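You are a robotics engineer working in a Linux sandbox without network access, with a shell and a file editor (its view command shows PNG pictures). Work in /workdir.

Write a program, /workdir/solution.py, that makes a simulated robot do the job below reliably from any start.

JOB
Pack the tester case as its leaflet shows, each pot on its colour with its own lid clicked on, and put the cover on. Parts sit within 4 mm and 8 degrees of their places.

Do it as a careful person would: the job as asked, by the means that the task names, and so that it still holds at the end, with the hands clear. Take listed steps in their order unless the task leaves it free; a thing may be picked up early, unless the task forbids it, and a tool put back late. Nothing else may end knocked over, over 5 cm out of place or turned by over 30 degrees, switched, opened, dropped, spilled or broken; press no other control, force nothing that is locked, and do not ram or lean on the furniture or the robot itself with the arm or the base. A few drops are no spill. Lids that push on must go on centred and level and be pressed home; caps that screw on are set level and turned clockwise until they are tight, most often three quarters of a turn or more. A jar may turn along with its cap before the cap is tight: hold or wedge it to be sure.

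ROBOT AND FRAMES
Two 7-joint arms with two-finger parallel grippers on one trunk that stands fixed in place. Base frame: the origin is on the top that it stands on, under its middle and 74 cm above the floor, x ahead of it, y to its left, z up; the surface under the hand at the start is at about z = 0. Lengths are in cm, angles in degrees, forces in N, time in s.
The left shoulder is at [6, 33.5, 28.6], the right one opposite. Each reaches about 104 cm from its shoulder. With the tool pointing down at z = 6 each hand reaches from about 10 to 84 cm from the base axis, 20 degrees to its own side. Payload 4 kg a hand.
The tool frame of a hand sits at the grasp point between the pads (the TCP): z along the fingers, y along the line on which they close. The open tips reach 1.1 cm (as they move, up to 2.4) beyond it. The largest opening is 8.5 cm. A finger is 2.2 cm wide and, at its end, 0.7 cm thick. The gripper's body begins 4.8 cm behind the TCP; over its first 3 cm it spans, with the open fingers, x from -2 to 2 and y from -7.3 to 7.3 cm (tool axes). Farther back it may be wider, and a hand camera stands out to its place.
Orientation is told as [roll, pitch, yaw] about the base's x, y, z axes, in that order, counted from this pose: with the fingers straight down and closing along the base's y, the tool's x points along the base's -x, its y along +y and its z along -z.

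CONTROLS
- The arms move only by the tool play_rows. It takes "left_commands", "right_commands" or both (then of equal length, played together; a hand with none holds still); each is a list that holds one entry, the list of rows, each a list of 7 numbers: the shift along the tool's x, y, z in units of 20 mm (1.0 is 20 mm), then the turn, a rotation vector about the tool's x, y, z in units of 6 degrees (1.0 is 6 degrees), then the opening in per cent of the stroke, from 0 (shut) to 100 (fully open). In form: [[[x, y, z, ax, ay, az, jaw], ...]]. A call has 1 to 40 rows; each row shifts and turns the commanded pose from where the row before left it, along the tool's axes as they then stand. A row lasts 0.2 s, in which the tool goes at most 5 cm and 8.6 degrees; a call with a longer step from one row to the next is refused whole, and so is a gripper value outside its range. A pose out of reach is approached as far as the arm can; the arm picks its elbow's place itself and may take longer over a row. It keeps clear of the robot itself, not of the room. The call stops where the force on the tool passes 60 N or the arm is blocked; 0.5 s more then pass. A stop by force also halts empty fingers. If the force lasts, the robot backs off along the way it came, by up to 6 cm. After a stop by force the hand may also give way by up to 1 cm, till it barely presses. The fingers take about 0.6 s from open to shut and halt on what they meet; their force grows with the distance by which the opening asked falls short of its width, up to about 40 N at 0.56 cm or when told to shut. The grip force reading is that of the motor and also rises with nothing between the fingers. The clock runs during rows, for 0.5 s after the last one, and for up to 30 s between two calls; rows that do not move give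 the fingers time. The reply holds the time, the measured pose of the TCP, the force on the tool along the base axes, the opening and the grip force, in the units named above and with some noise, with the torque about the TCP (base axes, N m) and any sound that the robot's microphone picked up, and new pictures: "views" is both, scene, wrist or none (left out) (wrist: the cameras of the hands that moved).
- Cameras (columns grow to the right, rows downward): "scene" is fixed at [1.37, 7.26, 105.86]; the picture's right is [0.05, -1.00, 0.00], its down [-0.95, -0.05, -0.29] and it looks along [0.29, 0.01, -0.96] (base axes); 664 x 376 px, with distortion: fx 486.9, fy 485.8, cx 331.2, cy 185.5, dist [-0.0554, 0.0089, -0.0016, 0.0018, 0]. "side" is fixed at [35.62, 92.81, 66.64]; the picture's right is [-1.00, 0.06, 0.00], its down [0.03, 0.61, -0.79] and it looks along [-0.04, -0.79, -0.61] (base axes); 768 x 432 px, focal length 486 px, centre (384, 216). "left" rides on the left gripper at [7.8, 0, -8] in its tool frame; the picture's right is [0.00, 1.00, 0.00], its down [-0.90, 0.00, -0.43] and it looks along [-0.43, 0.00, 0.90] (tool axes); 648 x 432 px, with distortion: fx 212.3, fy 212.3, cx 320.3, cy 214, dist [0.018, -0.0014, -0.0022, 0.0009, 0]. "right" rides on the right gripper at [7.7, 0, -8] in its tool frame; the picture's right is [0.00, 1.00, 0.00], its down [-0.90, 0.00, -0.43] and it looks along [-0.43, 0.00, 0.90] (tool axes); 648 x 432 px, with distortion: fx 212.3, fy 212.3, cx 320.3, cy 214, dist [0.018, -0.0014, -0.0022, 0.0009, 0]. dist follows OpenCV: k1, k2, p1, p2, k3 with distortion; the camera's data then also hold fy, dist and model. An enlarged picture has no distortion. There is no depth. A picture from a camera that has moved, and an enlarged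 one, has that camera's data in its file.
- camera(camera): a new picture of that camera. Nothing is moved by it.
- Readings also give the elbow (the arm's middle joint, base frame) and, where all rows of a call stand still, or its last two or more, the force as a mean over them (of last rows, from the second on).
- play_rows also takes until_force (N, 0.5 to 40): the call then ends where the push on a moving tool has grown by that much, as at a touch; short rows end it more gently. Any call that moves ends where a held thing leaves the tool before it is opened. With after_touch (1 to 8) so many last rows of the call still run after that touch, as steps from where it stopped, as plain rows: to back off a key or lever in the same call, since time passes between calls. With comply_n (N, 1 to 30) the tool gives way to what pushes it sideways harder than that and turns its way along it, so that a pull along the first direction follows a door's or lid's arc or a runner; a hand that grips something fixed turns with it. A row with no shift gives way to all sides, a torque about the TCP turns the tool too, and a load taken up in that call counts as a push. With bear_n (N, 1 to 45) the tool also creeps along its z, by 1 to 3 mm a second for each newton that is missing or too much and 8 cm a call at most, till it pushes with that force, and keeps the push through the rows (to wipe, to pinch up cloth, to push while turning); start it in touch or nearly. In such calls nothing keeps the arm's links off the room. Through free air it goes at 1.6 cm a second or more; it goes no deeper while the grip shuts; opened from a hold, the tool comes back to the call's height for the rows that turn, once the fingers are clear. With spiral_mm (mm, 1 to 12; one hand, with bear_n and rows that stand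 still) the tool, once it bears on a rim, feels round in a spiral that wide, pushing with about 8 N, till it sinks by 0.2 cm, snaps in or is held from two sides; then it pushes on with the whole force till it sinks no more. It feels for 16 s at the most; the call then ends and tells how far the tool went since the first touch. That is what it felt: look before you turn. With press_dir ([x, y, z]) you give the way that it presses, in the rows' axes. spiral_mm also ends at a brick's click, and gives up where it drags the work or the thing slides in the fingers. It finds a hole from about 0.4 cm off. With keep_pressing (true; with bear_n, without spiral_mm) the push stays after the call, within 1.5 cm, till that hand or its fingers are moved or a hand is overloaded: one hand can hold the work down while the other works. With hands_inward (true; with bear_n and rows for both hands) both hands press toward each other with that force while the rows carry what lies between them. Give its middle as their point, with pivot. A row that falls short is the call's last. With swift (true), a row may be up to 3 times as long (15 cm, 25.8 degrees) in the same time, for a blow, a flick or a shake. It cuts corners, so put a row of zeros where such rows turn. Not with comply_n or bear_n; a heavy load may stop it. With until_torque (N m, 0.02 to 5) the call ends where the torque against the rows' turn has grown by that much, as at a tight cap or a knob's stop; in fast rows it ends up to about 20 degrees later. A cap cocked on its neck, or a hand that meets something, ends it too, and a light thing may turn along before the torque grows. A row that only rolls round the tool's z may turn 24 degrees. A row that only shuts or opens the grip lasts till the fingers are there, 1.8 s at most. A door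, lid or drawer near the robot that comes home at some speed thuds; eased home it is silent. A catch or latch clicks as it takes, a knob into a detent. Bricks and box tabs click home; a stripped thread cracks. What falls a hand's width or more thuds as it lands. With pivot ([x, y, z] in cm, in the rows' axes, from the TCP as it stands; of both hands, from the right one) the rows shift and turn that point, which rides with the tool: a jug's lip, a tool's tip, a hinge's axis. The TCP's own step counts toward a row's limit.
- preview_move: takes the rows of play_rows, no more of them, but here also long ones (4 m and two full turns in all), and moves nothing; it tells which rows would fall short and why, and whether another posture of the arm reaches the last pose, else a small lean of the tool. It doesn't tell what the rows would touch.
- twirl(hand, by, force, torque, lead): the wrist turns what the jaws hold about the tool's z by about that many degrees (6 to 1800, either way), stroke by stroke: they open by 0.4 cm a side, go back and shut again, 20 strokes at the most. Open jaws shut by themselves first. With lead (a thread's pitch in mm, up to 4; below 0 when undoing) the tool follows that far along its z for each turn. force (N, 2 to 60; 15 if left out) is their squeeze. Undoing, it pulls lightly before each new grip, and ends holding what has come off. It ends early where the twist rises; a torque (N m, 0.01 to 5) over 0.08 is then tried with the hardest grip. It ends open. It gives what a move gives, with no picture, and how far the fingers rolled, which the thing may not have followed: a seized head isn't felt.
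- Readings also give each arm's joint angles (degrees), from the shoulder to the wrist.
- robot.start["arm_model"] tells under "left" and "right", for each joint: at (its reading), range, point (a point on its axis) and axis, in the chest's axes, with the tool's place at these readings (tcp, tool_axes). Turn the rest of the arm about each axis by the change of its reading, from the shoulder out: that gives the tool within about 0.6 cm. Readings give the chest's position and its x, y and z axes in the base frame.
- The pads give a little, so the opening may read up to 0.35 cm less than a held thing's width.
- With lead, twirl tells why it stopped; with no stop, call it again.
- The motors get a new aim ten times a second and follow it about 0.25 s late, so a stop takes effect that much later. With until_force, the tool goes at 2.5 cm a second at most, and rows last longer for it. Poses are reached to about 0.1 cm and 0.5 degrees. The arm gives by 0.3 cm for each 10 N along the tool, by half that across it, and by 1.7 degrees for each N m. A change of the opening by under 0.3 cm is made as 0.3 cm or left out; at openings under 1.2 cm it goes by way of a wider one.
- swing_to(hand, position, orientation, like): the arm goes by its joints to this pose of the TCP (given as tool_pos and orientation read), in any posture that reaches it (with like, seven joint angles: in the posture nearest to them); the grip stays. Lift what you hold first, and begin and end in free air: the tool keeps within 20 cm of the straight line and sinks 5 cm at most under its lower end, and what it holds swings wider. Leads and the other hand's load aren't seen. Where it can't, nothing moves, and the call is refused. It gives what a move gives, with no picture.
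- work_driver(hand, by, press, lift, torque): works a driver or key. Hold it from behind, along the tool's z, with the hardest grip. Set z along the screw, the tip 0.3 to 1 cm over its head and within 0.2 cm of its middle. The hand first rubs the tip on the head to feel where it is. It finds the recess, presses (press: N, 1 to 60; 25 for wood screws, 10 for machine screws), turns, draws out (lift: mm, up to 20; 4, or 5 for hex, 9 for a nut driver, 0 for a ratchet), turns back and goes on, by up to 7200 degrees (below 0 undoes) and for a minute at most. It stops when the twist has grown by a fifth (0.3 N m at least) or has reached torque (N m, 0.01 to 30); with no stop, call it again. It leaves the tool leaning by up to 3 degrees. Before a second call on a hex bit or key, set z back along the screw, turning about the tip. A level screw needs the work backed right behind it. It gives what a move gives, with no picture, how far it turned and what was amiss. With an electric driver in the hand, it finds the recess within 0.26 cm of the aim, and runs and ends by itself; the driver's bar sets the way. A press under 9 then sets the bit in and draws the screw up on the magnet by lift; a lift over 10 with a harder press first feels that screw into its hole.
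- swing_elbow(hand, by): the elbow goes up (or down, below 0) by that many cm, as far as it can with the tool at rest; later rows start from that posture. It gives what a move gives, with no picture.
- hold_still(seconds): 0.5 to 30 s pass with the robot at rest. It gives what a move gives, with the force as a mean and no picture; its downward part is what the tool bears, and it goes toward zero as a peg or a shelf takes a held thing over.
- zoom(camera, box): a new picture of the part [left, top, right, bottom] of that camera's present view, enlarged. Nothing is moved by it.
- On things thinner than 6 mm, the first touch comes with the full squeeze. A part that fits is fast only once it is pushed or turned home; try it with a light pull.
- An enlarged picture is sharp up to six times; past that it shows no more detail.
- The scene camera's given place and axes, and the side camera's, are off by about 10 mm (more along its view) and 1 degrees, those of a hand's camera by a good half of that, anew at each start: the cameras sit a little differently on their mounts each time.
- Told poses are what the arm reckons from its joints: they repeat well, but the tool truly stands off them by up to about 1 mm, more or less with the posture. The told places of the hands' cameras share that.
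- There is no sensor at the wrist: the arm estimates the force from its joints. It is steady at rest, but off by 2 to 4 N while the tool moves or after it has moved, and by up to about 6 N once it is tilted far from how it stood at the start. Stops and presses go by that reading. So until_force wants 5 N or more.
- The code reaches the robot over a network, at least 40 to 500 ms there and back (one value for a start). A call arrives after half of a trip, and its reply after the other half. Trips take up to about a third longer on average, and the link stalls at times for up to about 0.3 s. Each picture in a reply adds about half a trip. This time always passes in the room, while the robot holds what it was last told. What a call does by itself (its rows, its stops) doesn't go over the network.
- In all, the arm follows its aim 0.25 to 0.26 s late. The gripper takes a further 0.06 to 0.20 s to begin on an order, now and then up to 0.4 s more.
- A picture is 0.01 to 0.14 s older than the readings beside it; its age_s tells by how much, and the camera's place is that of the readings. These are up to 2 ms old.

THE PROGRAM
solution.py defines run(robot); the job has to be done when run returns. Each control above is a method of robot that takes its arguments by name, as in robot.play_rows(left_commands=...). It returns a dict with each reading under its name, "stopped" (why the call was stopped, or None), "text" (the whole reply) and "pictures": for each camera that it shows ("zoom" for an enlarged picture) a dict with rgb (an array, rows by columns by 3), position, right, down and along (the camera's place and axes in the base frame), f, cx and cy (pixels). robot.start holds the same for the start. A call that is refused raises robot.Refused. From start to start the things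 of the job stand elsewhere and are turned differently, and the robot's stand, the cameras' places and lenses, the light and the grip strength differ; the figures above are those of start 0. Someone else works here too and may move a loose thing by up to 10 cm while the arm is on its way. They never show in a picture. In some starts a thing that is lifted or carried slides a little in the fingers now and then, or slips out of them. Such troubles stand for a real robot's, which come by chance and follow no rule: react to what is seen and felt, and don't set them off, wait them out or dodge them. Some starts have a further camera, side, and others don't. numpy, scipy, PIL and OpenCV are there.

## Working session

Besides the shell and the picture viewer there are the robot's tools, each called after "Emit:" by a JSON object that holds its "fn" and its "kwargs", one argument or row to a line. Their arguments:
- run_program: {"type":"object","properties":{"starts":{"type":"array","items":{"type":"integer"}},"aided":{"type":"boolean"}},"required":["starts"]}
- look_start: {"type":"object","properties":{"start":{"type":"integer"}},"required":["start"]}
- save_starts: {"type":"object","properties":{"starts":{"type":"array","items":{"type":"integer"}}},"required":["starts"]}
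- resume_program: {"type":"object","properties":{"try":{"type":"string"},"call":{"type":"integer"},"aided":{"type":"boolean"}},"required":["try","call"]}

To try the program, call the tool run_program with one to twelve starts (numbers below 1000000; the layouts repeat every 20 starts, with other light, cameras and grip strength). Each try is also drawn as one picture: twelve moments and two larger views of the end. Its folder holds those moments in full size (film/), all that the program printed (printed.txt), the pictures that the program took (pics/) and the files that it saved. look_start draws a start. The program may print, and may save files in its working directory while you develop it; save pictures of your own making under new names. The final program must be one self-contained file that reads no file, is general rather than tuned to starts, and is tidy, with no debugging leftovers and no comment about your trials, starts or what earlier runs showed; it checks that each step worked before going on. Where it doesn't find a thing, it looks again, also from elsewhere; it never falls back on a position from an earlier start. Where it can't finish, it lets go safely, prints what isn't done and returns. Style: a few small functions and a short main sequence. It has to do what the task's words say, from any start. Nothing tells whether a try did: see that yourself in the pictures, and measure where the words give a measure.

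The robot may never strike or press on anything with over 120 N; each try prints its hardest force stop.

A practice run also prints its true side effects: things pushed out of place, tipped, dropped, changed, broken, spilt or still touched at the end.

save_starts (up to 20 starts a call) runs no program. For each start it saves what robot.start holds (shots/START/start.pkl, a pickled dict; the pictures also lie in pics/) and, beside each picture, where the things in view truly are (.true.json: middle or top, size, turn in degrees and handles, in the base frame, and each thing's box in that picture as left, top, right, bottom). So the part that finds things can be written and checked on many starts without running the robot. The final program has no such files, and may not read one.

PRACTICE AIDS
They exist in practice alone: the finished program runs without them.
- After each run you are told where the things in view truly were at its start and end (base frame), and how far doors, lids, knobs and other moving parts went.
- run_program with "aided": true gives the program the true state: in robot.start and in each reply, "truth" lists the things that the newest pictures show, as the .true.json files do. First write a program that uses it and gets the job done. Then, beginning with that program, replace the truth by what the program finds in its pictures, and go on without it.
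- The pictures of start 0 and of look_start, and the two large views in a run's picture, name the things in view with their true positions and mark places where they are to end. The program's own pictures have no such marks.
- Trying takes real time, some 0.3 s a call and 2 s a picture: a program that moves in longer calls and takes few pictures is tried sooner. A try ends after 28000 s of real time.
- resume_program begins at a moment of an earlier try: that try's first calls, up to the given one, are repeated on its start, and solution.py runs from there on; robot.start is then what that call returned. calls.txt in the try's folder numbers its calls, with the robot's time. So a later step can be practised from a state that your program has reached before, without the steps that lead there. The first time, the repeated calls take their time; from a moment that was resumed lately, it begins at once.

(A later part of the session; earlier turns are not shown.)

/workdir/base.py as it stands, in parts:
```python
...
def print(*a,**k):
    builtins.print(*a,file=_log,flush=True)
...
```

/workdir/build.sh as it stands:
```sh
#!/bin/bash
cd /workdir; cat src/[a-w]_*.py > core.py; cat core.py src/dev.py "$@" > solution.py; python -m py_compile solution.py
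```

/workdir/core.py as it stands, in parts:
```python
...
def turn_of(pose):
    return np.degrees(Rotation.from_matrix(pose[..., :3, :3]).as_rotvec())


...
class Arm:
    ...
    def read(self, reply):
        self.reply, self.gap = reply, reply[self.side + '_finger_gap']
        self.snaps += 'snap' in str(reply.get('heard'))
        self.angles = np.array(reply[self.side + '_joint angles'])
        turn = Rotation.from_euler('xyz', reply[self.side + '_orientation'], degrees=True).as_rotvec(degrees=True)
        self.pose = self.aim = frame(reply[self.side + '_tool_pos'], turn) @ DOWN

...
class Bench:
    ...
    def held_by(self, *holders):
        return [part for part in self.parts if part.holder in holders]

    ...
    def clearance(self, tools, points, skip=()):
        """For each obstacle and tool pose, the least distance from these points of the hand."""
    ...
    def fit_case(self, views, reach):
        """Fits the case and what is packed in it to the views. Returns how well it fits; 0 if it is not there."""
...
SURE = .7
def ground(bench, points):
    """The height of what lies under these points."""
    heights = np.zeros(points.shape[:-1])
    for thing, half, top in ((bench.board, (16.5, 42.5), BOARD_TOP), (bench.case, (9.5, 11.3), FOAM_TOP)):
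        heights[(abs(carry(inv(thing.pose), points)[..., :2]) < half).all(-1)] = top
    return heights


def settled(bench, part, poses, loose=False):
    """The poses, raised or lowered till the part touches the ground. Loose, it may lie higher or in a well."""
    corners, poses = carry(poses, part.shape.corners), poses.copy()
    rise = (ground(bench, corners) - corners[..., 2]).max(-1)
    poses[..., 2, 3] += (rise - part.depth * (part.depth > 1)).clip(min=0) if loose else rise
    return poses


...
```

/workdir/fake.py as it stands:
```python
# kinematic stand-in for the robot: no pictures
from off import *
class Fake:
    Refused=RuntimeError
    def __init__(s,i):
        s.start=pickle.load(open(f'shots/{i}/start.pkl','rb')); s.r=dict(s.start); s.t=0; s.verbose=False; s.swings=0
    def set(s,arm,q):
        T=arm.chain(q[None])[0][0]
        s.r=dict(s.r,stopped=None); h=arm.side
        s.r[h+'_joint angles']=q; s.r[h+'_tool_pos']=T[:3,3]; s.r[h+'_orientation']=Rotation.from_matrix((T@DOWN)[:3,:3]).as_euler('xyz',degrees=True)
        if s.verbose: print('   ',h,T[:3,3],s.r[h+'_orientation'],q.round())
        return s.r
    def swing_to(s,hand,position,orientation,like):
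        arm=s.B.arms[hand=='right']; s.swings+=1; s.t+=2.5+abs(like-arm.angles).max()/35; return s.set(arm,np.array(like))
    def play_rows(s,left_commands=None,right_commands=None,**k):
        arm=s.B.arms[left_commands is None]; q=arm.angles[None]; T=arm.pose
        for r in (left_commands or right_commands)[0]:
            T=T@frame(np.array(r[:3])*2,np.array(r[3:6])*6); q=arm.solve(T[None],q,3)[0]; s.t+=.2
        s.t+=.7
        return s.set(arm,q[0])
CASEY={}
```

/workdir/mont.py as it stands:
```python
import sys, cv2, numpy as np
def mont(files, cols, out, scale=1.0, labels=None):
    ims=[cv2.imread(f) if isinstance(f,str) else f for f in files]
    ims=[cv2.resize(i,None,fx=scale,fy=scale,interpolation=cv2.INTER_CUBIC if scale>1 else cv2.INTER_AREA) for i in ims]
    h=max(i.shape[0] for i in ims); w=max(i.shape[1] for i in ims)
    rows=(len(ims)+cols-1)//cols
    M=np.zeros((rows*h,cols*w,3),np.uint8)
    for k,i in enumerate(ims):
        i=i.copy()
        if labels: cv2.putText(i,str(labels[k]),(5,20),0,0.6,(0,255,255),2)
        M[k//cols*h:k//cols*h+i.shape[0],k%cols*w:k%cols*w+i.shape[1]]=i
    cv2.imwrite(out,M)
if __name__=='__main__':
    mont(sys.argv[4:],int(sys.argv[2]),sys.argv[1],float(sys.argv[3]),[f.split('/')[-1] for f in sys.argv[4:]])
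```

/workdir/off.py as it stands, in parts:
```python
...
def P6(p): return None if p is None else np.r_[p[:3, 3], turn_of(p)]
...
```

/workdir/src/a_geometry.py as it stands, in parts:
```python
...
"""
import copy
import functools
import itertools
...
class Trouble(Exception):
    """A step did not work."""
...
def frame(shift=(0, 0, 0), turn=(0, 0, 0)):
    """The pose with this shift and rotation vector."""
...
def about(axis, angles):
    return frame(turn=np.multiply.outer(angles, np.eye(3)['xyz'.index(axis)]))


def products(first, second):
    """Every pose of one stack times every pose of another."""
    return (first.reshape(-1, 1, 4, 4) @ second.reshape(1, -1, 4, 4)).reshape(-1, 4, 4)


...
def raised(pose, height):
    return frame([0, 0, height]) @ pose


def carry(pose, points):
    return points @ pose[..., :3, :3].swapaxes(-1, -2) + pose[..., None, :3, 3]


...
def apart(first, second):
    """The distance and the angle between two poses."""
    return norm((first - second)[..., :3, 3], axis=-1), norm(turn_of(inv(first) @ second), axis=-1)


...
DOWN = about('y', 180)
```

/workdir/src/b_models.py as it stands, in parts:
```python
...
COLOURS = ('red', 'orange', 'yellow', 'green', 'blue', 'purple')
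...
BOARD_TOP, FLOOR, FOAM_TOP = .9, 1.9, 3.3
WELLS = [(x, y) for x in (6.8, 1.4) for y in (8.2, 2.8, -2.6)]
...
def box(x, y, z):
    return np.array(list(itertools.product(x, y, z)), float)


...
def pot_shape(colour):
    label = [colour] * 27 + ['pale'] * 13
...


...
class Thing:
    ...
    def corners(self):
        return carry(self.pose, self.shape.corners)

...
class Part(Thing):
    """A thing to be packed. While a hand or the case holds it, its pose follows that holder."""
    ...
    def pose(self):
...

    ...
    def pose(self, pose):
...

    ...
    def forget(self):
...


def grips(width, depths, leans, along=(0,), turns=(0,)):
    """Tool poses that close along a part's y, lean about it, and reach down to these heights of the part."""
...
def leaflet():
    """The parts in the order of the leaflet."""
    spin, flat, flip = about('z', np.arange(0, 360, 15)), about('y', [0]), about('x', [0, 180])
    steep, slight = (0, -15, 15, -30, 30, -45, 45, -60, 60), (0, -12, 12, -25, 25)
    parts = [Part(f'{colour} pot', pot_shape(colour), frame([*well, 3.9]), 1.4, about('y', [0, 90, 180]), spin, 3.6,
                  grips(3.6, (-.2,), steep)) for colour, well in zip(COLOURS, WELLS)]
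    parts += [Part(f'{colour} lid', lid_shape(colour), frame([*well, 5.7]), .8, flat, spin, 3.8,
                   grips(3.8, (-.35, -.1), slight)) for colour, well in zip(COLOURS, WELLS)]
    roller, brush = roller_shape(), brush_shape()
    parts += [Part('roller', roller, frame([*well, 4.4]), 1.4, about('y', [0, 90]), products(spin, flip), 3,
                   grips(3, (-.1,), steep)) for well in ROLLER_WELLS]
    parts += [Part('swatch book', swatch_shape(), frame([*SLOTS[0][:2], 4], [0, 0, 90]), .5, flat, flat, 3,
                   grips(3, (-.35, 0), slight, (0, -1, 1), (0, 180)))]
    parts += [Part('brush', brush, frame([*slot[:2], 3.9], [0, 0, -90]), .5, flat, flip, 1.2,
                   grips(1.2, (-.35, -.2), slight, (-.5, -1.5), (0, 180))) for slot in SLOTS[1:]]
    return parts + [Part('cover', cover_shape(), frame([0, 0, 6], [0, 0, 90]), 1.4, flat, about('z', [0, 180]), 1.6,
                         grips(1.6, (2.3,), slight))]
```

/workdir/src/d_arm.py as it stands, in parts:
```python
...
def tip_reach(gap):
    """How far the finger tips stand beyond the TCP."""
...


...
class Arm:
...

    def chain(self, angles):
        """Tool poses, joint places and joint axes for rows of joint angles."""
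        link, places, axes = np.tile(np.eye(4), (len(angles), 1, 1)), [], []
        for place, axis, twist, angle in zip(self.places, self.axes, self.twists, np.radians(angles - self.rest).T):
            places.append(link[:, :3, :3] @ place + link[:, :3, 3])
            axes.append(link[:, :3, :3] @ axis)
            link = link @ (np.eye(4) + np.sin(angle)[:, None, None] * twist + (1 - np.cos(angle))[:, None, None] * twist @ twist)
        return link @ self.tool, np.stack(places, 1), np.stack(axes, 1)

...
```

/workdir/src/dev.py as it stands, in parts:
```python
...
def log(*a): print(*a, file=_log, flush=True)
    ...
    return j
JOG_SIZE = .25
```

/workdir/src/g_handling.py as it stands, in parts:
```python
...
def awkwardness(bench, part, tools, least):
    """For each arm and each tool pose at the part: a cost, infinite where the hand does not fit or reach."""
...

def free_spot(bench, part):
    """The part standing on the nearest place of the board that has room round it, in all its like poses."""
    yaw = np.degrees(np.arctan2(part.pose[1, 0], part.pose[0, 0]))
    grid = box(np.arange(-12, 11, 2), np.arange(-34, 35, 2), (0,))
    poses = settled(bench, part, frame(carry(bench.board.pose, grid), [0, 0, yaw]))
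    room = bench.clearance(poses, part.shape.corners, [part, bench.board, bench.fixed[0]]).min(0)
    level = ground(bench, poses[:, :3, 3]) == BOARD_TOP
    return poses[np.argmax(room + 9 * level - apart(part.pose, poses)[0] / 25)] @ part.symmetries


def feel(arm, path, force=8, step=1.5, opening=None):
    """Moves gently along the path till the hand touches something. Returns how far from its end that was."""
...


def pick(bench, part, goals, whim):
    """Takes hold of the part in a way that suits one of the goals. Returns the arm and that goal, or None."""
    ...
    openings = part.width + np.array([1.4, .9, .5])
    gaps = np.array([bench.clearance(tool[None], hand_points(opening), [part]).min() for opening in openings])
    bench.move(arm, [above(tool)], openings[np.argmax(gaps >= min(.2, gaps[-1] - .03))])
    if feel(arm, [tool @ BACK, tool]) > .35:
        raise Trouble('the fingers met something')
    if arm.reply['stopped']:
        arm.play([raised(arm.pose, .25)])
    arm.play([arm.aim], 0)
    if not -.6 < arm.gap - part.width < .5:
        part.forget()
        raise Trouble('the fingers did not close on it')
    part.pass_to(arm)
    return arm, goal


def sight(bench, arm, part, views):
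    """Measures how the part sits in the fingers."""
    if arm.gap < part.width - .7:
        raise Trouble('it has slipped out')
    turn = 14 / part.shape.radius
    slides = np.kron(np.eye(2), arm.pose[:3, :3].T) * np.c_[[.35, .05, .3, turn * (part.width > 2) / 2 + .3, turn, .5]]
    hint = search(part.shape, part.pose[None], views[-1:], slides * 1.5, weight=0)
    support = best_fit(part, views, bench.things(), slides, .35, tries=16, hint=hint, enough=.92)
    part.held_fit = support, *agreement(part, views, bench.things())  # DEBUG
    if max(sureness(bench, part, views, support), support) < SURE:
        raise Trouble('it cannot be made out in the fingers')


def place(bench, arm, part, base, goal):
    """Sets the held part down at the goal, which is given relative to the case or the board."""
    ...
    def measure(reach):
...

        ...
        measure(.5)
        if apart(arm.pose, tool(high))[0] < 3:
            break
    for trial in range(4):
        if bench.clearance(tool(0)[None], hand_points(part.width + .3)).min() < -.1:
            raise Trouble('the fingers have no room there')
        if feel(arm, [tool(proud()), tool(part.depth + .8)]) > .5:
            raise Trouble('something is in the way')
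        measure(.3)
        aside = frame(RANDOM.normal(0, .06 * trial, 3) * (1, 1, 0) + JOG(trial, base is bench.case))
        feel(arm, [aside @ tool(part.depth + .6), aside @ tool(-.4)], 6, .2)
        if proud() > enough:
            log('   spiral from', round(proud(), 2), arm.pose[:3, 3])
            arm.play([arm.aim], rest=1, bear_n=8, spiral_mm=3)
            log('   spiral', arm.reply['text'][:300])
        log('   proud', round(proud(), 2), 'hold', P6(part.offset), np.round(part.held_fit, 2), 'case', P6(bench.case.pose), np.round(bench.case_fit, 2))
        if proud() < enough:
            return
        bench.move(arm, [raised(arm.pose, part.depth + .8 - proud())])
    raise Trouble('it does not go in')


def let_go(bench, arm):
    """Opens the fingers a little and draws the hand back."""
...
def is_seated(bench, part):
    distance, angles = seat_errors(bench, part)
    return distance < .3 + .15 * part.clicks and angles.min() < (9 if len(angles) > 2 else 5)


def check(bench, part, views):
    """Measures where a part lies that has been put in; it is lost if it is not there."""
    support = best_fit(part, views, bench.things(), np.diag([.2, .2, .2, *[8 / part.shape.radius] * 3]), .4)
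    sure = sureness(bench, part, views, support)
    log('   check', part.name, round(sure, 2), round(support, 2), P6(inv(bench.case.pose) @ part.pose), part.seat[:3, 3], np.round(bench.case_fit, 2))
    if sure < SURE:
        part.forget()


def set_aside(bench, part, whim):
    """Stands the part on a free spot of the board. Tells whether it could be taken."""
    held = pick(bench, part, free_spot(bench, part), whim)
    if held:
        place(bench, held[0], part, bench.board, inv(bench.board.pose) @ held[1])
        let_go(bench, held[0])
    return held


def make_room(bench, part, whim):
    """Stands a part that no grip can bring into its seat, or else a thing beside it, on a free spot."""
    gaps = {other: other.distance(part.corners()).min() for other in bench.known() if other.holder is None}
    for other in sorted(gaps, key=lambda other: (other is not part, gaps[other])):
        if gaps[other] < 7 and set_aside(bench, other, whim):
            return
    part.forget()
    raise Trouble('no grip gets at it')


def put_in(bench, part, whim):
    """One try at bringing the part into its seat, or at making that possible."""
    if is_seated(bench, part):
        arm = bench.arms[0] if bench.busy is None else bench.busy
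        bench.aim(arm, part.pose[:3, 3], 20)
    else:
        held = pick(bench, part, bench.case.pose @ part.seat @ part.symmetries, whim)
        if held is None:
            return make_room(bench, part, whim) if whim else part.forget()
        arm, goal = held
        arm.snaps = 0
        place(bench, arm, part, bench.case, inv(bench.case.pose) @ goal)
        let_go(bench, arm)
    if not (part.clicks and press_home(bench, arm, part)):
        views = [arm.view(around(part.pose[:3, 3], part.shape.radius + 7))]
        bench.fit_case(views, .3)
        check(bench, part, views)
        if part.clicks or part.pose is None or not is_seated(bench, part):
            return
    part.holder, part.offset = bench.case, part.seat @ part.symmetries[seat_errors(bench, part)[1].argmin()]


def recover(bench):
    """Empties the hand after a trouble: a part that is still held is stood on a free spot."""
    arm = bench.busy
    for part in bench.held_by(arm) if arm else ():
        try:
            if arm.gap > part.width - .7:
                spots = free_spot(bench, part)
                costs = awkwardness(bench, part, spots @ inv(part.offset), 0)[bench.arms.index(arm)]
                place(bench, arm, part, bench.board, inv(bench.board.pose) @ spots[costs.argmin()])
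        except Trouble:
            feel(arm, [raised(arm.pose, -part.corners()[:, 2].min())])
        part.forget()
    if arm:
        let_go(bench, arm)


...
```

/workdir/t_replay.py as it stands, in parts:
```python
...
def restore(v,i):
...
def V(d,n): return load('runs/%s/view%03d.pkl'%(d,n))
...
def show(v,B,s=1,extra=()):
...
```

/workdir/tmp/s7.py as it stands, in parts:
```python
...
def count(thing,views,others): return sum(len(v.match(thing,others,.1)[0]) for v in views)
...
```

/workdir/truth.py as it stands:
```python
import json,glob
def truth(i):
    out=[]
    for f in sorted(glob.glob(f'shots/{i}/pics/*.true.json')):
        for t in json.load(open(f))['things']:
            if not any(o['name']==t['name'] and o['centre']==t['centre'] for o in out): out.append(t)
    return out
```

```bash
cd /workdir && cat t_replay.py; grep -nE "view|check brush|PART brush|proud|sight" runs/016_start32/log.txt | sed -n '/PART brush/,$p' | cut -c1-220 | head -40
```

```text
from fake import *
import time,sys
from mont import mont
def restore(v,i):
    F=Fake(i%20); B=F.B=Bench(F); b=v.rec['belief']; B.case.pose=b['case']; B.board.pose=B.room.pose=b['board']
    for a in B.arms:
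        if a.side==v.side: a.pose=v.rec['pose']; a.gap=v.rec['gap']; B.busy=a
    for p,(pose,h,last) in zip(B.parts,b['parts']):
        p.pose=pose; p.last=last
        if h: p.pass_to(B.case if h=='case' else B.arms[h=='right'])
    return B
def V(d,n): return load('runs/%s/view%03d.pkl'%(d,n))
def part(B,n): return [p for p in B.parts if p.name==n][0]
def show(v,B,s=1,extra=()):
    im=img(v,s)
    for t in [B.case]+B.known(): draw(im,v,t,B.things(),s)
    for t in extra: draw(im,v,t,[t],s,(255,0,255))
    return im
def survey_views(d):
    vs=[]; 
    for f in sorted(glob.glob('runs/%s/view*.pkl'%d)):
        r=pickle.load(open(f,'rb'))
        if r['tag']!='start': nxt=f; break
        vs.append(f)
    vs=[load(f) for f in vs]
    out=[]
    for a,b in zip(vs,vs[1:]):
        if a.f<220<b.f and norm(a.told-b.told)<3 and norm(a.rec['pose']-b.rec['pose'])<.1: out+=[a,b]
    return out,load(nxt)
647:PART brush 0 [48.15 19.76  1.75  0.03 -2.87 -5.84]
652:  view 108 brush f=429
661:  view 109 brush f=212
662:  view 110 brush f=448
663:   sight SLID [-0.08 -0.02  0.37] [-0. -3.  0.] [ 0.94 72.44  0.24] TRUE-err [ 0.04  0.01 -0.01] tilt 2/3
665:  view 111 brush f=212
666:  view 112 brush f=453
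667:   sight  [-0.    0.01  0.03] [-0. -0. -0.] [ 0.94 73.2   0.35] TRUE-err [ 0.03 -0.06  0.01] tilt 0/1
681:   proud -0.1 hold [  0.45  -0.04   2.73 179.78   0.36   4.26] [ 0.94 73.2   0.35] case [31.89 15.27 -0.04  0.    0.   -0.67] [ 0.75 26.34  1.  ]
684:  view 113 brush f=380
685:   check brush 1.49 0.84 [ -7.86   5.87   3.71   0.34  -1.5  -90.36] [-7.73  5.5   3.9 ] [ 0.42 25.4   1.  ]
686:PART brush 1 [ 23.93  21.55   3.68   0.32  -1.51 -91.65]
689:  view 114 brush f=460
698:  view 115 brush f=212
699:  view 116 brush f=449
700:   sight  [ 0.13 -0.06  0.11] [0. 2. 0.] [ 0.93 68.71  0.34] TRUE-err [ 0.01 -0.06 -0.02] tilt 2/2
702:  view 117 brush f=212
703:  view 118 brush f=455
704:   sight  [ 0.01  0.04 -0.05] [ 0.  0. -0.] [ 0.9  67.69  0.32] TRUE-err [ 0.03 -0.02 -0.07] tilt 1/1
718:   proud -0.01 hold [   0.62   -0.03    2.35 -179.58   -0.15    3.98] [ 0.9  67.69  0.32] case [31.69 15.69 -0.03  0.    0.   -1.26] [ 0.73 25.14  1.  ]
721:  view 119 brush f=368
722:   check brush 1.41 0.83 [ -7.94   5.47   3.99   1.13   0.46 -90.69] [-7.73  5.5   3.9 ] [ 0.73 25.1   1.  ]
723:PART brush 0 [  38.44   29.96    1.6    -0.     -0.   -178.03]
728:  view 120 brush f=488
731:PART brush 1 None
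735:  view 121 brush f=212
736:  view 122 brush f=429
741:  view 123 brush f=461
750:  view 124 brush f=212
751:  view 125 brush f=412
752:   sight  [-0.04 -0.08  0.12] [ 0. -1. -1.] [ 0.9  73.68  0.64] TRUE-err [-0.04 -0.1  -0.14] tilt 1/2
754:  view 126 brush f=212
755:  view 127 brush f=416
756:   sight  [ 0.01 -0.03 -0.02] [0. 1. 0.] [ 0.8  72.58  0.64] TRUE-err [-0.03 -0.11 -0.18] tilt 1/2
758:   proud -0.11 hold [   1.19   -0.11    2.85 -178.88    0.89  -18.55] [ 0.8  72.58  0.64] case [31.66 15.7  -0.1   0.    0.   -1.44] [ 0.73 25.1   1.  ]
761:PART brush 2 [  45.13   31.27    1.4    -0.41   -0.   -178.34]
765:  view 128 brush f=452
774:  view 129 brush f=212
775:  view 130 brush f=451
776:   sight  [0.06 0.04 0.04] [ 0.  0. -0.] [ 0.91 68.79  0.38] TRUE-err [-0.   -0.   -0.12] tilt 0/0
```

```bash
cd /workdir && cat > tmp/c1.py <<'E'
import sys; sys.path.insert(0,'/workdir')
from t_replay import *
ims=[]
for n in (112,113):
    v=V('016_start32',n); B=restore(v,32)
    print(n,P6(B.case.pose) if 'P6' in globals() else B.case.pose[:3,3])
    s=B.fit_case([v],.3); print(s,B.case.pose[:3,3],turn_of(B.case.pose),B.case_fit)
    ims.append(show(v,B,1.5))
cv2.imwrite('tmp/a.png',np.vstack(ims)[...,::-1])
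E
python tmp/c1.py; cat off.py | head -60
```

```text
112 [31.88 15.3  -0.06  0.    0.   -0.63]
0.8192970233578836 [31.89 15.33 -0.02] [ 0.    0.   -0.13] (np.float64(0.8192970233578836), np.float64(9.409025978023694), np.float64(0.9999999998937192))
113 [31.89 15.27 -0.04  0.    0.   -0.67]
0.44255227832187194 [31.61 15.51  0.19] [ 0.    0.   -1.34] (np.float64(0.44255227832187194), np.float64(21.899557002653335), np.float64(0.999999999954337))
import pickle,glob,types,os
from core import *
np.set_printoptions(precision=2, suppress=True, linewidth=200)
import core; core.log=lambda *a:None
def P6(p): return None if p is None else np.r_[p[:3, 3], turn_of(p)]
def load(f, mount=None):
    r=pickle.load(open(f,'rb')); r['rgb']=cv2.imdecode(r['rgb'],1)
    arm=types.SimpleNamespace(gains=r['gains'],mount=r['mount'] if mount is None else mount[r['side']],gap=r['gap'],pose=r['pose'])
    v=View(r,arm); v.rec=r; v.file=f; v.tag=r['tag']; v.side=r['side']; return v
def views(d,tag=None,side=None,mount=None):
    out=[]
    for f in sorted(glob.glob(d+'/view*.pkl')):
        r=pickle.load(open(f,'rb')); t=r['tag'] if isinstance(r['tag'],str) else r['tag'][0]
        if (tag is None or t in tag.split()) and side in (None,r['side']): out.append(load(f,mount))
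    return out
def img(v,s=1): 
    im=np.uint8(np.clip(v.rgb[...,::-1]*255,0,255))
    return cv2.resize(im,None,fx=s,fy=s,interpolation=cv2.INTER_CUBIC) if s!=1 else im.copy()
def draw(im,v,thing,others=(),s=1,col=(0,255,0)):
    used=thing.shape.outline(carry(inv(thing.pose),v.eye[None]))[0]
    p=carry(thing.pose,thing.shape.edges[used]); p=p[v.shows(p,thing,list(others) or [thing])]
    for q in (v.project(p)+.5)*s-.5: cv2.circle(im,(int(q[0]*16),int(q[1]*16)),8,col,-1,cv2.LINE_AA,4)
    return im
NEW=sorted(glob.glob('runs/010_start*'))
DIRS=['runs/008_start0']+['runs/009_start%d'%i for i in (1,4,6,8,11,15,18)]
MOUNTS=pickle.load(open('tmp/mounts.pkl','rb')) if os.path.exists('tmp/mounts.pkl') else {}
def resid(v,t,others=None,s=1.5,gain=15,reach=.12):
    l,n,f,_=v.match(t,others or [t],reach); n=n/norm(n,axis=1,keepdims=True); p=v.project(l); r=((f-p)*n).sum(-1)
    im=img(v,s)
    for a,b,c in zip(p,n,r):
        a=(a+.5)*s-.5
        if abs(c)<8: cv2.line(im,tuple(np.int32(a*16)),tuple(np.int32((a+b*c*gain)*16)),(0,255,255),1,cv2.LINE_AA,4)
        cv2.circle(im,tuple(np.int32(a*16)),20,(0,0,255) if abs(c)>=8 else (0,255,0),-1,cv2.LINE_AA,4)
    return im
from truth import truth
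def closeups(word):
    for d in NEW:
        T=truth(int(d.split('start')[1]))
        for f in sorted(glob.glob(d+'/view*.pkl')):
            tag=pickle.load(open(f,'rb'))['tag']
            if tag[0]=='close' and word in tag[1]:
                t=[t for t in T if t['centre']==tag[2]]
                if t: yield load(f,MOUNTS[d]),t[0]
def tpose(t): return frame(t['centre'],[0,0,t['yaw']+180*('swatch' in t['name'])])
def dims(make,x0,word,free=np.diag([.3,.3,.1,.1,.1,1]),step=.05,rounds=3,sel=lambda t:t['tilt']<1):
    """fits the shape's dimensions by coordinate search on the robust edge cost"""
    from scipy.spatial import cKDTree
    D=[(v,tpose(t)) for v,t in closeups(word) if sel(t)]; x=np.array(x0,float)
    for r in range(rounds):
        shape=make(*x); H=np.eye(len(x))*1e-3; g=np.zeros(len(x)); S=[];M=[];Q=[]
        alts=[make(*(x+step*e)) for e in np.eye(len(x))]
        for v,p in D:
            th=Thing('',shape,p); S.append(fit(th,[v],[th],free,.3)); Q.append(P6(inv(p)@th.pose)); l,n,f,_=v.match(th,[th],.12); n=n/norm(n,axis=1,keepdims=True)
            k=cKDTree(shape.edges).query(l)[1]; px=v.project(carry(th.pose,l)); res=((px-f)*n).sum(-1); J=[]
            for a in alts:
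                d=(a.quadmid-shape.quadmid)[shape.edge_ids[k]]
                J.append(((v.project(carry(th.pose,l+d))-px)*n).sum(-1)/step)
            P=np.array([((v.project(carry(nudge(th.pose,.01*e),l))-px)*n).sum(-1)/.01 for e in free]); J=np.array(J); w=1/(1+(res/1.)**2)**2
            A=P*w@P.T+np.eye(len(free))*3; Bm=J*w@P.T
            H+=J*w@J.T-Bm@np.linalg.solve(A,Bm.T); g+=J*w@res; M.append(np.median(abs(res)))
```

View /workdir/tmp/a.png

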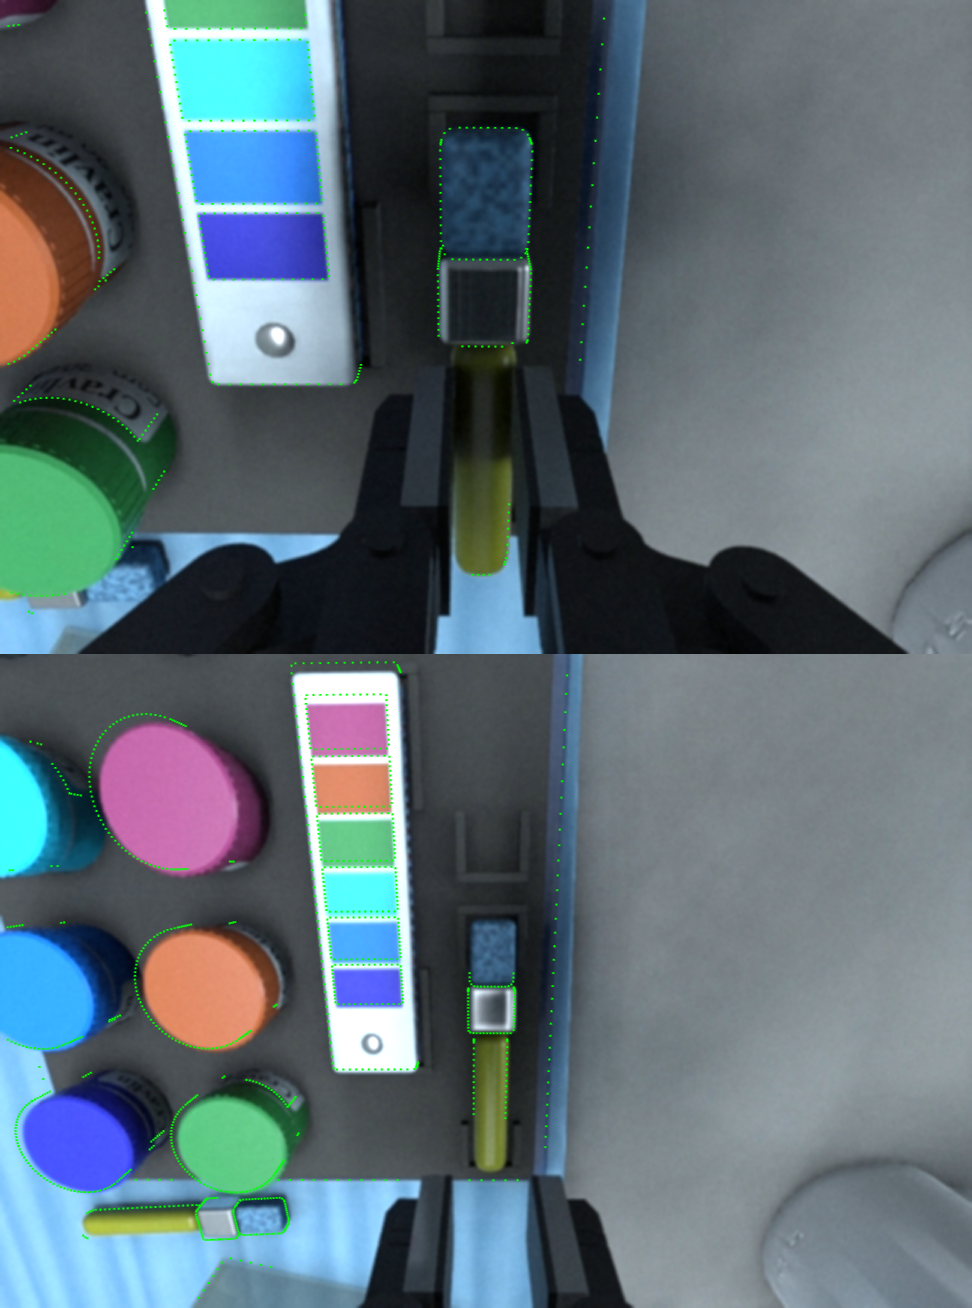

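```bash
cd /workdir && cat > tmp/c2.py <<'E'
import sys; sys.path.insert(0,'/workdir')
from t_replay import *
import re
for d in ('016_start32','016_start24'):
  L=open('runs/%s/log.txt'%d).read().split('\n')
  for i,l in enumerate(L):
    if l.startswith('   check') and L[i-1].startswith('  view'):
        n=int(L[i-1].split()[1]); v=V(d,n); out=[]
        for reach in (.3,.6,.95):
            B=restore(v,32); t=time.time()
            s=B.fit_case([v],reach); out.append(np.r_[s,B.case.pose[:3,3],turn_of(B.case.pose)[2]])
        print(d,n,l.split()[1],*out)
E
python tmp/c2.py
```

```text
016_start32 26 red [ 0.89 31.62 15.24 -0.    0.03] [ 0.89 31.62 15.24 -0.01  0.03] [ 0.89 31.62 15.24 -0.01  0.03]
016_start32 32 orange [ 0.87 31.66 15.25 -0.01  0.09] [ 0.88 31.65 15.25 -0.01  0.09] [ 0.88 31.66 15.25 -0.01  0.09]
016_start32 38 yellow [ 0.74 31.63 15.22 -0.01  0.09] [ 0.74 31.63 15.22 -0.01  0.09] [ 0.75 31.63 15.22 -0.    0.09]
016_start32 44 green [ 0.78 31.6  15.23  0.02  0.01] [ 0.77 31.6  15.23  0.02  0.01] [ 0.77 31.6  15.23  0.02  0.02]
016_start32 50 blue [ 0.78 31.62 15.26 -0.02  0.12] [ 0.77 31.62 15.26 -0.02  0.13] [ 0.78 31.62 15.26 -0.02  0.14]
016_start32 56 purple [ 0.64 31.62 15.22 -0.01  0.11] [ 0.64 31.62 15.22 -0.01  0.11] [ 0.63 31.62 15.22 -0.01  0.1 ]
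016_start32 95 roller [ 0.67 31.54 15.41  0.05 -0.07] [ 0.68 31.54 15.4   0.05 -0.05] [ 0.67 31.52 15.41  0.11 -0.26]
016_start32 101 roller [ 0.89 31.52 15.36  0.04  0.14] [ 0.89 31.53 15.36  0.03  0.11] [ 0.87 31.53 15.36  0.03  0.13]
016_start32 107 swatch [ 0.76 31.69 15.25 -0.   -0.63] [ 0.76 31.7  15.25 -0.   -0.66] [ 0.76 31.7  15.25 -0.   -0.65]
016_start32 113 brush [ 0.55 31.62 15.56  0.02 -0.68] [ 0.73 31.66 15.69 -0.09 -1.23] [ 0.73 31.66 15.69 -0.1  -1.22]
016_start32 119 brush [ 0.72 31.66 15.71 -0.1  -1.42] [ 0.73 31.66 15.71 -0.1  -1.44] [ 0.72 31.66 15.71 -0.1  -1.44]
016_start32 133 brush [ 0.65 31.64 15.67 -0.01 -1.63] [ 0.55 31.52 15.63  0.09 -1.45] [ 0.56 31.52 15.63  0.1  -1.44]
016_start32 135 red [ 0.55 31.54 15.64  0.03 -1.42] [ 0.56 31.54 15.65  0.02 -1.44] [ 0.56 31.54 15.65  0.02 -1.44]
016_start32 141 cover [ 0.77 31.56 15.64 -0.01 -1.31] [ 0.78 31.56 15.64 -0.01 -1.33] [ 0.77 31.56 15.64 -0.03 -1.3 ]
016_start24 26 red [ 0.84 31.61 15.48 -0.    0.11] [ 0.84 31.61 15.48 -0.    0.11] [ 0.84 31.6  15.48 -0.    0.11]
016_start24 32 orange [ 0.7  31.59 15.48  0.11 -0.35] [ 0.7  31.59 15.48  0.11 -0.34] [ 0.69 31.59 15.48  0.09 -0.3 ]
016_start24 38 yellow [ 0.76 31.68 15.54  0.14 -0.18] [ 0.75 31.68 15.54  0.13 -0.17] [ 0.76 31.68 15.54  0.13 -0.17]
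016_start24 44 green [ 0.75 31.52 15.61  0.11 -0.87] [ 0.75 31.53 15.6   0.1  -0.81] [ 0.71 31.55 15.58  0.08 -0.71]
016_start24 50 blue [ 0.63 31.55 15.56  0.11 -0.47] [ 0.63 31.55 15.55  0.1  -0.39] [ 0.64 31.56 15.54  0.1  -0.33]
016_start24 63 purple [ 0.49 31.57 15.4   0.06  0.11] [ 0.53 31.62 15.44  0.14 -0.09] [ 0.48 31.61 15.42  0.13  0.06]
016_start24 99 roller [ 0.79 31.65 15.71  0.07  0.26] [ 0.77 31.65 15.7   0.07  0.26] [ 0.8  31.66 15.71  0.08  0.17]
016_start24 105 roller [ 0.8  31.69 15.81  0.04 -0.24] [ 0.78 31.68 15.8   0.04 -0.11] [ 0.77 31.67 15.79  0.03 -0.06]
016_start24 111 swatch [ 0.75 31.58 15.76  0.03 -0.05] [ 0.74 31.59 15.76  0.01 -0.05] [ 0.73 31.59 15.76  0.01 -0.05]
016_start24 117 swatch [ 0.74 31.56 15.73  0.05 -0.47] [ 0.76 31.56 15.73  0.04 -0.46] [ 0.75 31.56 15.73  0.04 -0.46]
016_start24 123 brush [ 0.65 31.83 15.87 -0.   -0.64] [ 0.53 31.87 16.   -0.13 -1.29] [ 0.53 31.87 16.   -0.13 -1.3 ]
016_start24 129 brush [ 0.67 31.86 16.19  0.03 -1.82] [ 0.66 31.87 16.22  0.01 -2.  ] [ 0.56 31.88 16.26 -0.02 -2.23]
016_start24 135 brush [ 0.6  32.05 16.38  0.09 -2.95] [ 0.56 32.03 16.37  0.1  -2.9 ] [ 0.55 32.02 16.37  0.1  -2.86]
016_start24 137 red [ 0.65 31.9  16.23  0.03 -2.38] [ 0.64 31.9  16.24  0.03 -2.38] [ 0.64 31.9  16.24  0.03 -2.4 ]
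016_start24 143 cover [ 0.71 31.91 16.19 -0.07 -3.54] [ 0.73 31.91 16.19 -0.08 -3.62] [ 0.71 31.91 16.18 -0.07 -3.48]
```

```bash
cd /workdir && cat > tmp/c1.py <<'E'
import sys; sys.path.insert(0,'/workdir')
from t_replay import *
ims=[]
d=sys.argv[1]
for n in map(int,sys.argv[2:]):
    v=V(d,n); B=restore(v,32)
    s=B.fit_case([v],.6); print(s,B.case.pose[:3,3],turn_of(B.case.pose),np.round(B.case_fit,2))
    ims.append(show(v,B,1.5))
cv2.imwrite('tmp/a.png',np.vstack(ims))
E
python tmp/c1.py 016_start24 63 135
```

```text
0.52556187 [31.62 15.44  0.14] [ 0.    0.   -0.09] [ 0.53 38.03  1.  ]
0.5614036997555366 [32.03 16.37  0.1 ] [ 0.   0.  -2.9] [ 0.56 21.81  1.  ]
```

View /workdir/tmp/a.png

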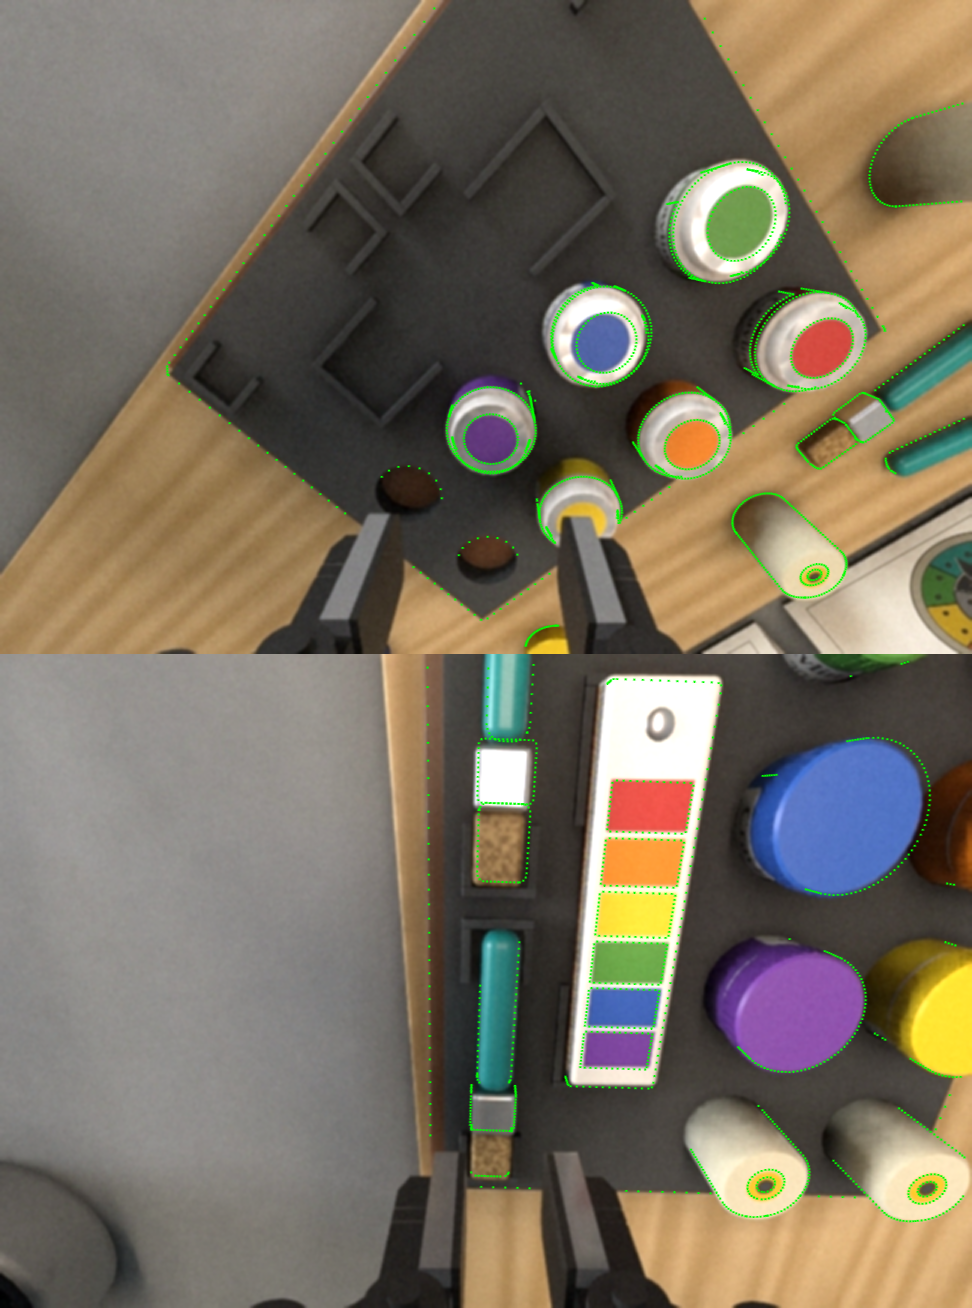

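```bash
cd /workdir && cp -r src tmp/src_v3 && python - <<'E'
import re
def sub(f,a,b):
    s=open(f).read(); assert s.count(a)==1,(f,a,s.count(a)); open(f,'w').write(s.replace(a,b))
g='src/g_handling.py'
sub(g,'''def free_spot(bench, part):
    """The part standing on the nearest place of the board that has room round it, in all its like poses."""
    yaw = np.degrees(np.arctan2(part.pose[1, 0], part.pose[0, 0]))
    grid = box(np.arange(-12, 11, 2), np.arange(-34, 35, 2), (0,))
    poses = settled(bench, part, frame(carry(bench.board.pose, grid), [0, 0, yaw]))
    room = bench.clearance(poses, part.shape.corners, [part, bench.board, bench.fixed[0]]).min(0)
    level = ground(bench, poses[:, :3, 3]) == BOARD_TOP
    return poses[np.argmax(room + 9 * level - apart(part.pose, poses)[0] / 25)] @ part.symmetries
''','''def free_spots(bench, part):
    """Sets of like poses for the part on near places of the board with room round them: standing, then lying."""
    yaw = np.degrees(np.arctan2(part.pose[1, 0], part.pose[0, 0]))
    grid = box(np.arange(-12, 11, 2), np.arange(-34, 35, 2), (0,))
    poses = settled(bench, part, frame(carry(bench.board.pose, grid), [0, 0, yaw]))
    room = bench.clearance(poses, part.shape.corners, [part, bench.board, bench.fixed[0]]).min(0)
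    merit = room + 9 * (ground(bench, poses[:, :3, 3]) == BOARD_TOP) - apart(part.pose, poses)[0] / 25
    for _ in range(2):
        spot = poses[merit.argmax()]
        yield spot @ part.symmetries
        for rest in part.rests[1:2]:
            yield settled(bench, part, frame(spot[:3, 3]) @ products(about('z', np.arange(120, 241, 30)) @ rest, part.symmetries))
        merit -= 9 * (apart(spot, poses)[0] < 10)
''')
sub(g,'''    """Stands the part on a free spot of the board. Tells whether it could be taken."""
    held = pick(bench, part, free_spot(bench, part), whim)
    if held:
        place(bench, held[0], part, bench.board, inv(bench.board.pose) @ held[1])
        let_go(bench, held[0])
    return held
''','''    """Puts the part on a free spot of the board. Tells whether it could be taken."""
    for goals in free_spots(bench, part):
        held = pick(bench, part, goals, whim)
        if held:
            place(bench, held[0], part, bench.board, inv(bench.board.pose) @ held[1])
            let_go(bench, held[0])
            return True
    return False
''')
sub(g,'''Stands a part that no grip can bring into its seat, or else a thing beside it, on a free spot.''','''Puts a part that no grip can bring into its seat, or else a thing beside it, on a free spot.''')
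sub(g,'''def recover(bench):
    """Empties the hand after a trouble: a part that is still held is stood on a free spot."""
    arm = bench.busy
    for part in bench.held_by(arm) if arm else ():
        try:
            if arm.gap > part.width - .7:
                spots = free_spot(bench, part)
                costs = awkwardness(bench, part, spots @ inv(part.offset), 0)[bench.arms.index(arm)]
                place(bench, arm, part, bench.board, inv(bench.board.pose) @ spots[costs.argmin()])
        except Trouble:
            feel(arm, [raised(arm.pose, -part.corners()[:, 2].min())])
        part.forget()
''','''def put_down(bench, arm, part):
    """Sets a held part on a free spot or, if none can be reached, on what is under it."""
    for goals in free_spots(bench, part):
        costs = awkwardness(bench, part, goals @ inv(part.offset), 0)[bench.arms.index(arm)]
        if np.isfinite(costs.min()) and arm.holds(part):
            with contextlib.suppress(Trouble):
                return place(bench, arm, part, bench.board, inv(bench.board.pose) @ goals[costs.argmin()])
    if arm.holds(part):
        feel(arm, [raised(arm.pose, -part.corners()[:, 2].min())])


def recover(bench):
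    """Empties the hand after a trouble."""
    arm = bench.busy
    for part in bench.held_by(arm) if arm else ():
        put_down(bench, arm, part)
        part.forget()
''')
sub(g,"    if arm.gap < part.width - .7:\n        raise Trouble('it has slipped out')","    if not arm.holds(part):\n        raise Trouble('it has slipped out')")
sub(g,"    if not -.6 < arm.gap - part.width < .5:\n","    if not arm.holds(part) or arm.gap > part.width + .5:\n")
sub('src/d_arm.py',"    def chain(self, angles):","    def holds(self, part):\n        return self.gap > part.width - .65\n\n    def chain(self, angles):")
sub('src/a_geometry.py',"import copy\n","import contextlib\nimport copy\n")
sub(g,"        measure(.3)\n","        measure(.6 if trial else .3)\n")
sub(g,"        bench.fit_case(views, .3)\n","        bench.fit_case(views, .6)\n")
sub(g,"    if sure < SURE:\n        part.forget()","    if max(sure, support) < SURE:\n        part.forget()")
sub(g,"            log('   spiral', arm.reply['text'][:300])\n","")
sub(g,'''    return distance < .3 + .15 * part.clicks and angles.min() < (9 if len(angles) > 2 else 5)''',
'''    rise = part.corners()[:, 2].max() - carry(bench.case.pose @ part.seat, part.shape.corners)[:, 2].max()
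    return distance < .3 + .15 * part.clicks and rise < .37 + .3 * part.clicks and angles.min() < (9 if len(angles) > 2 else 5)''')
b='src/b_models.py'
sub(b,'''    parts = [Part(f'{colour} pot', pot_shape(colour), frame([*well, 3.9]), 1.4, about('y', [0, 90, 180]), spin, 3.6,
                  grips(3.6, (-.2,), steep)) for colour, well in zip(COLOURS, WELLS)]''','''    across = about('y', [-90, 90, -125, 125]) @ DOWN @ frame([0, 0, .8 - tip_reach(3.6)])
    parts = [Part(f'{colour} pot', pot_shape(colour), frame([*well, 3.9]), 1.4, about('y', [0, 90, 180]), spin, 3.6,
                  np.vstack([grips(3.6, (-.2,), steep), across])) for colour, well in zip(COLOURS, WELLS)]''')
sub('src/dev.py','JOG_SIZE = .25','JOG_SIZE = 0')
E
./build.sh; cat t_plan.py; cat fake.py
```

```text
# dry run of the planner with true poses
from t_find import *
def scene(i):
    F=Fake(i); B=F.B=Bench(F); T=truth(i)
    d=[d for d in NEW+DIRS if d.endswith('start%d'%i)][0]; B.case.pose=pickle.load(open(d+'/scene.pkl','rb'))['case'] if os.path.exists(d+'/scene.pkl') else MOUNTS[d]['case']; B.board.pose=B.room.pose=B.case.pose@frame([5.5,0,0])
    used=[]
    for p in B.parts:
        tt=[t for t in T if tname(t['name'])==p.name and t not in used]
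        if tt: used.append(tt[0]); p.pose=tpose(tt[0])@about('y',90*(tt[0]['tilt']>60))
    for a in B.arms[::-1]: B.busy=a; B.park(a)
    return B
if __name__=='__main__':
  for i in map(int,sys.argv[1:]):
    B=scene(i)
    for p in B.parts:
        if p.pose is not None:
            t0=time.time(); m=plan(B,p,B.case.pose@p.seat@p.symmetries,0)
            print(i,p.name,p.pose[:3,3],'%.1fs'%(time.time()-t0),m and (m[0].side,float((180-tilt(m[1])).round()),float((180-tilt(m[2]@inv(p.pose)@m[1])).round())))
        p.pose=B.case.pose@p.seat; p.pass_to(B.case)
# kinematic stand-in for the robot: no pictures
from off import *
class Fake:
    Refused=RuntimeError
    def __init__(s,i):
        s.start=pickle.load(open(f'shots/{i}/start.pkl','rb')); s.r=dict(s.start); s.t=0; s.verbose=False; s.swings=0
    def set(s,arm,q):
        T=arm.chain(q[None])[0][0]
        s.r=dict(s.r,stopped=None); h=arm.side
        s.r[h+'_joint angles']=q; s.r[h+'_tool_pos']=T[:3,3]; s.r[h+'_orientation']=Rotation.from_matrix((T@DOWN)[:3,:3]).as_euler('xyz',degrees=True)
        if s.verbose: print('   ',h,T[:3,3],s.r[h+'_orientation'],q.round())
        return s.r
    def swing_to(s,hand,position,orientation,like):
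        arm=s.B.arms[hand=='right']; s.swings+=1; s.t+=2.5+abs(like-arm.angles).max()/35; return s.set(arm,np.array(like))
    def play_rows(s,left_commands=None,right_commands=None,**k):
        arm=s.B.arms[left_commands is None]; q=arm.angles[None]; T=arm.pose
        for r in (left_commands or right_commands)[0]:
            T=T@frame(np.array(r[:3])*2,np.array(r[3:6])*6); q=arm.solve(T[None],q,3)[0]; s.t+=.2
        s.t+=.7
        return s.set(arm,q[0])
CASEY={}
```

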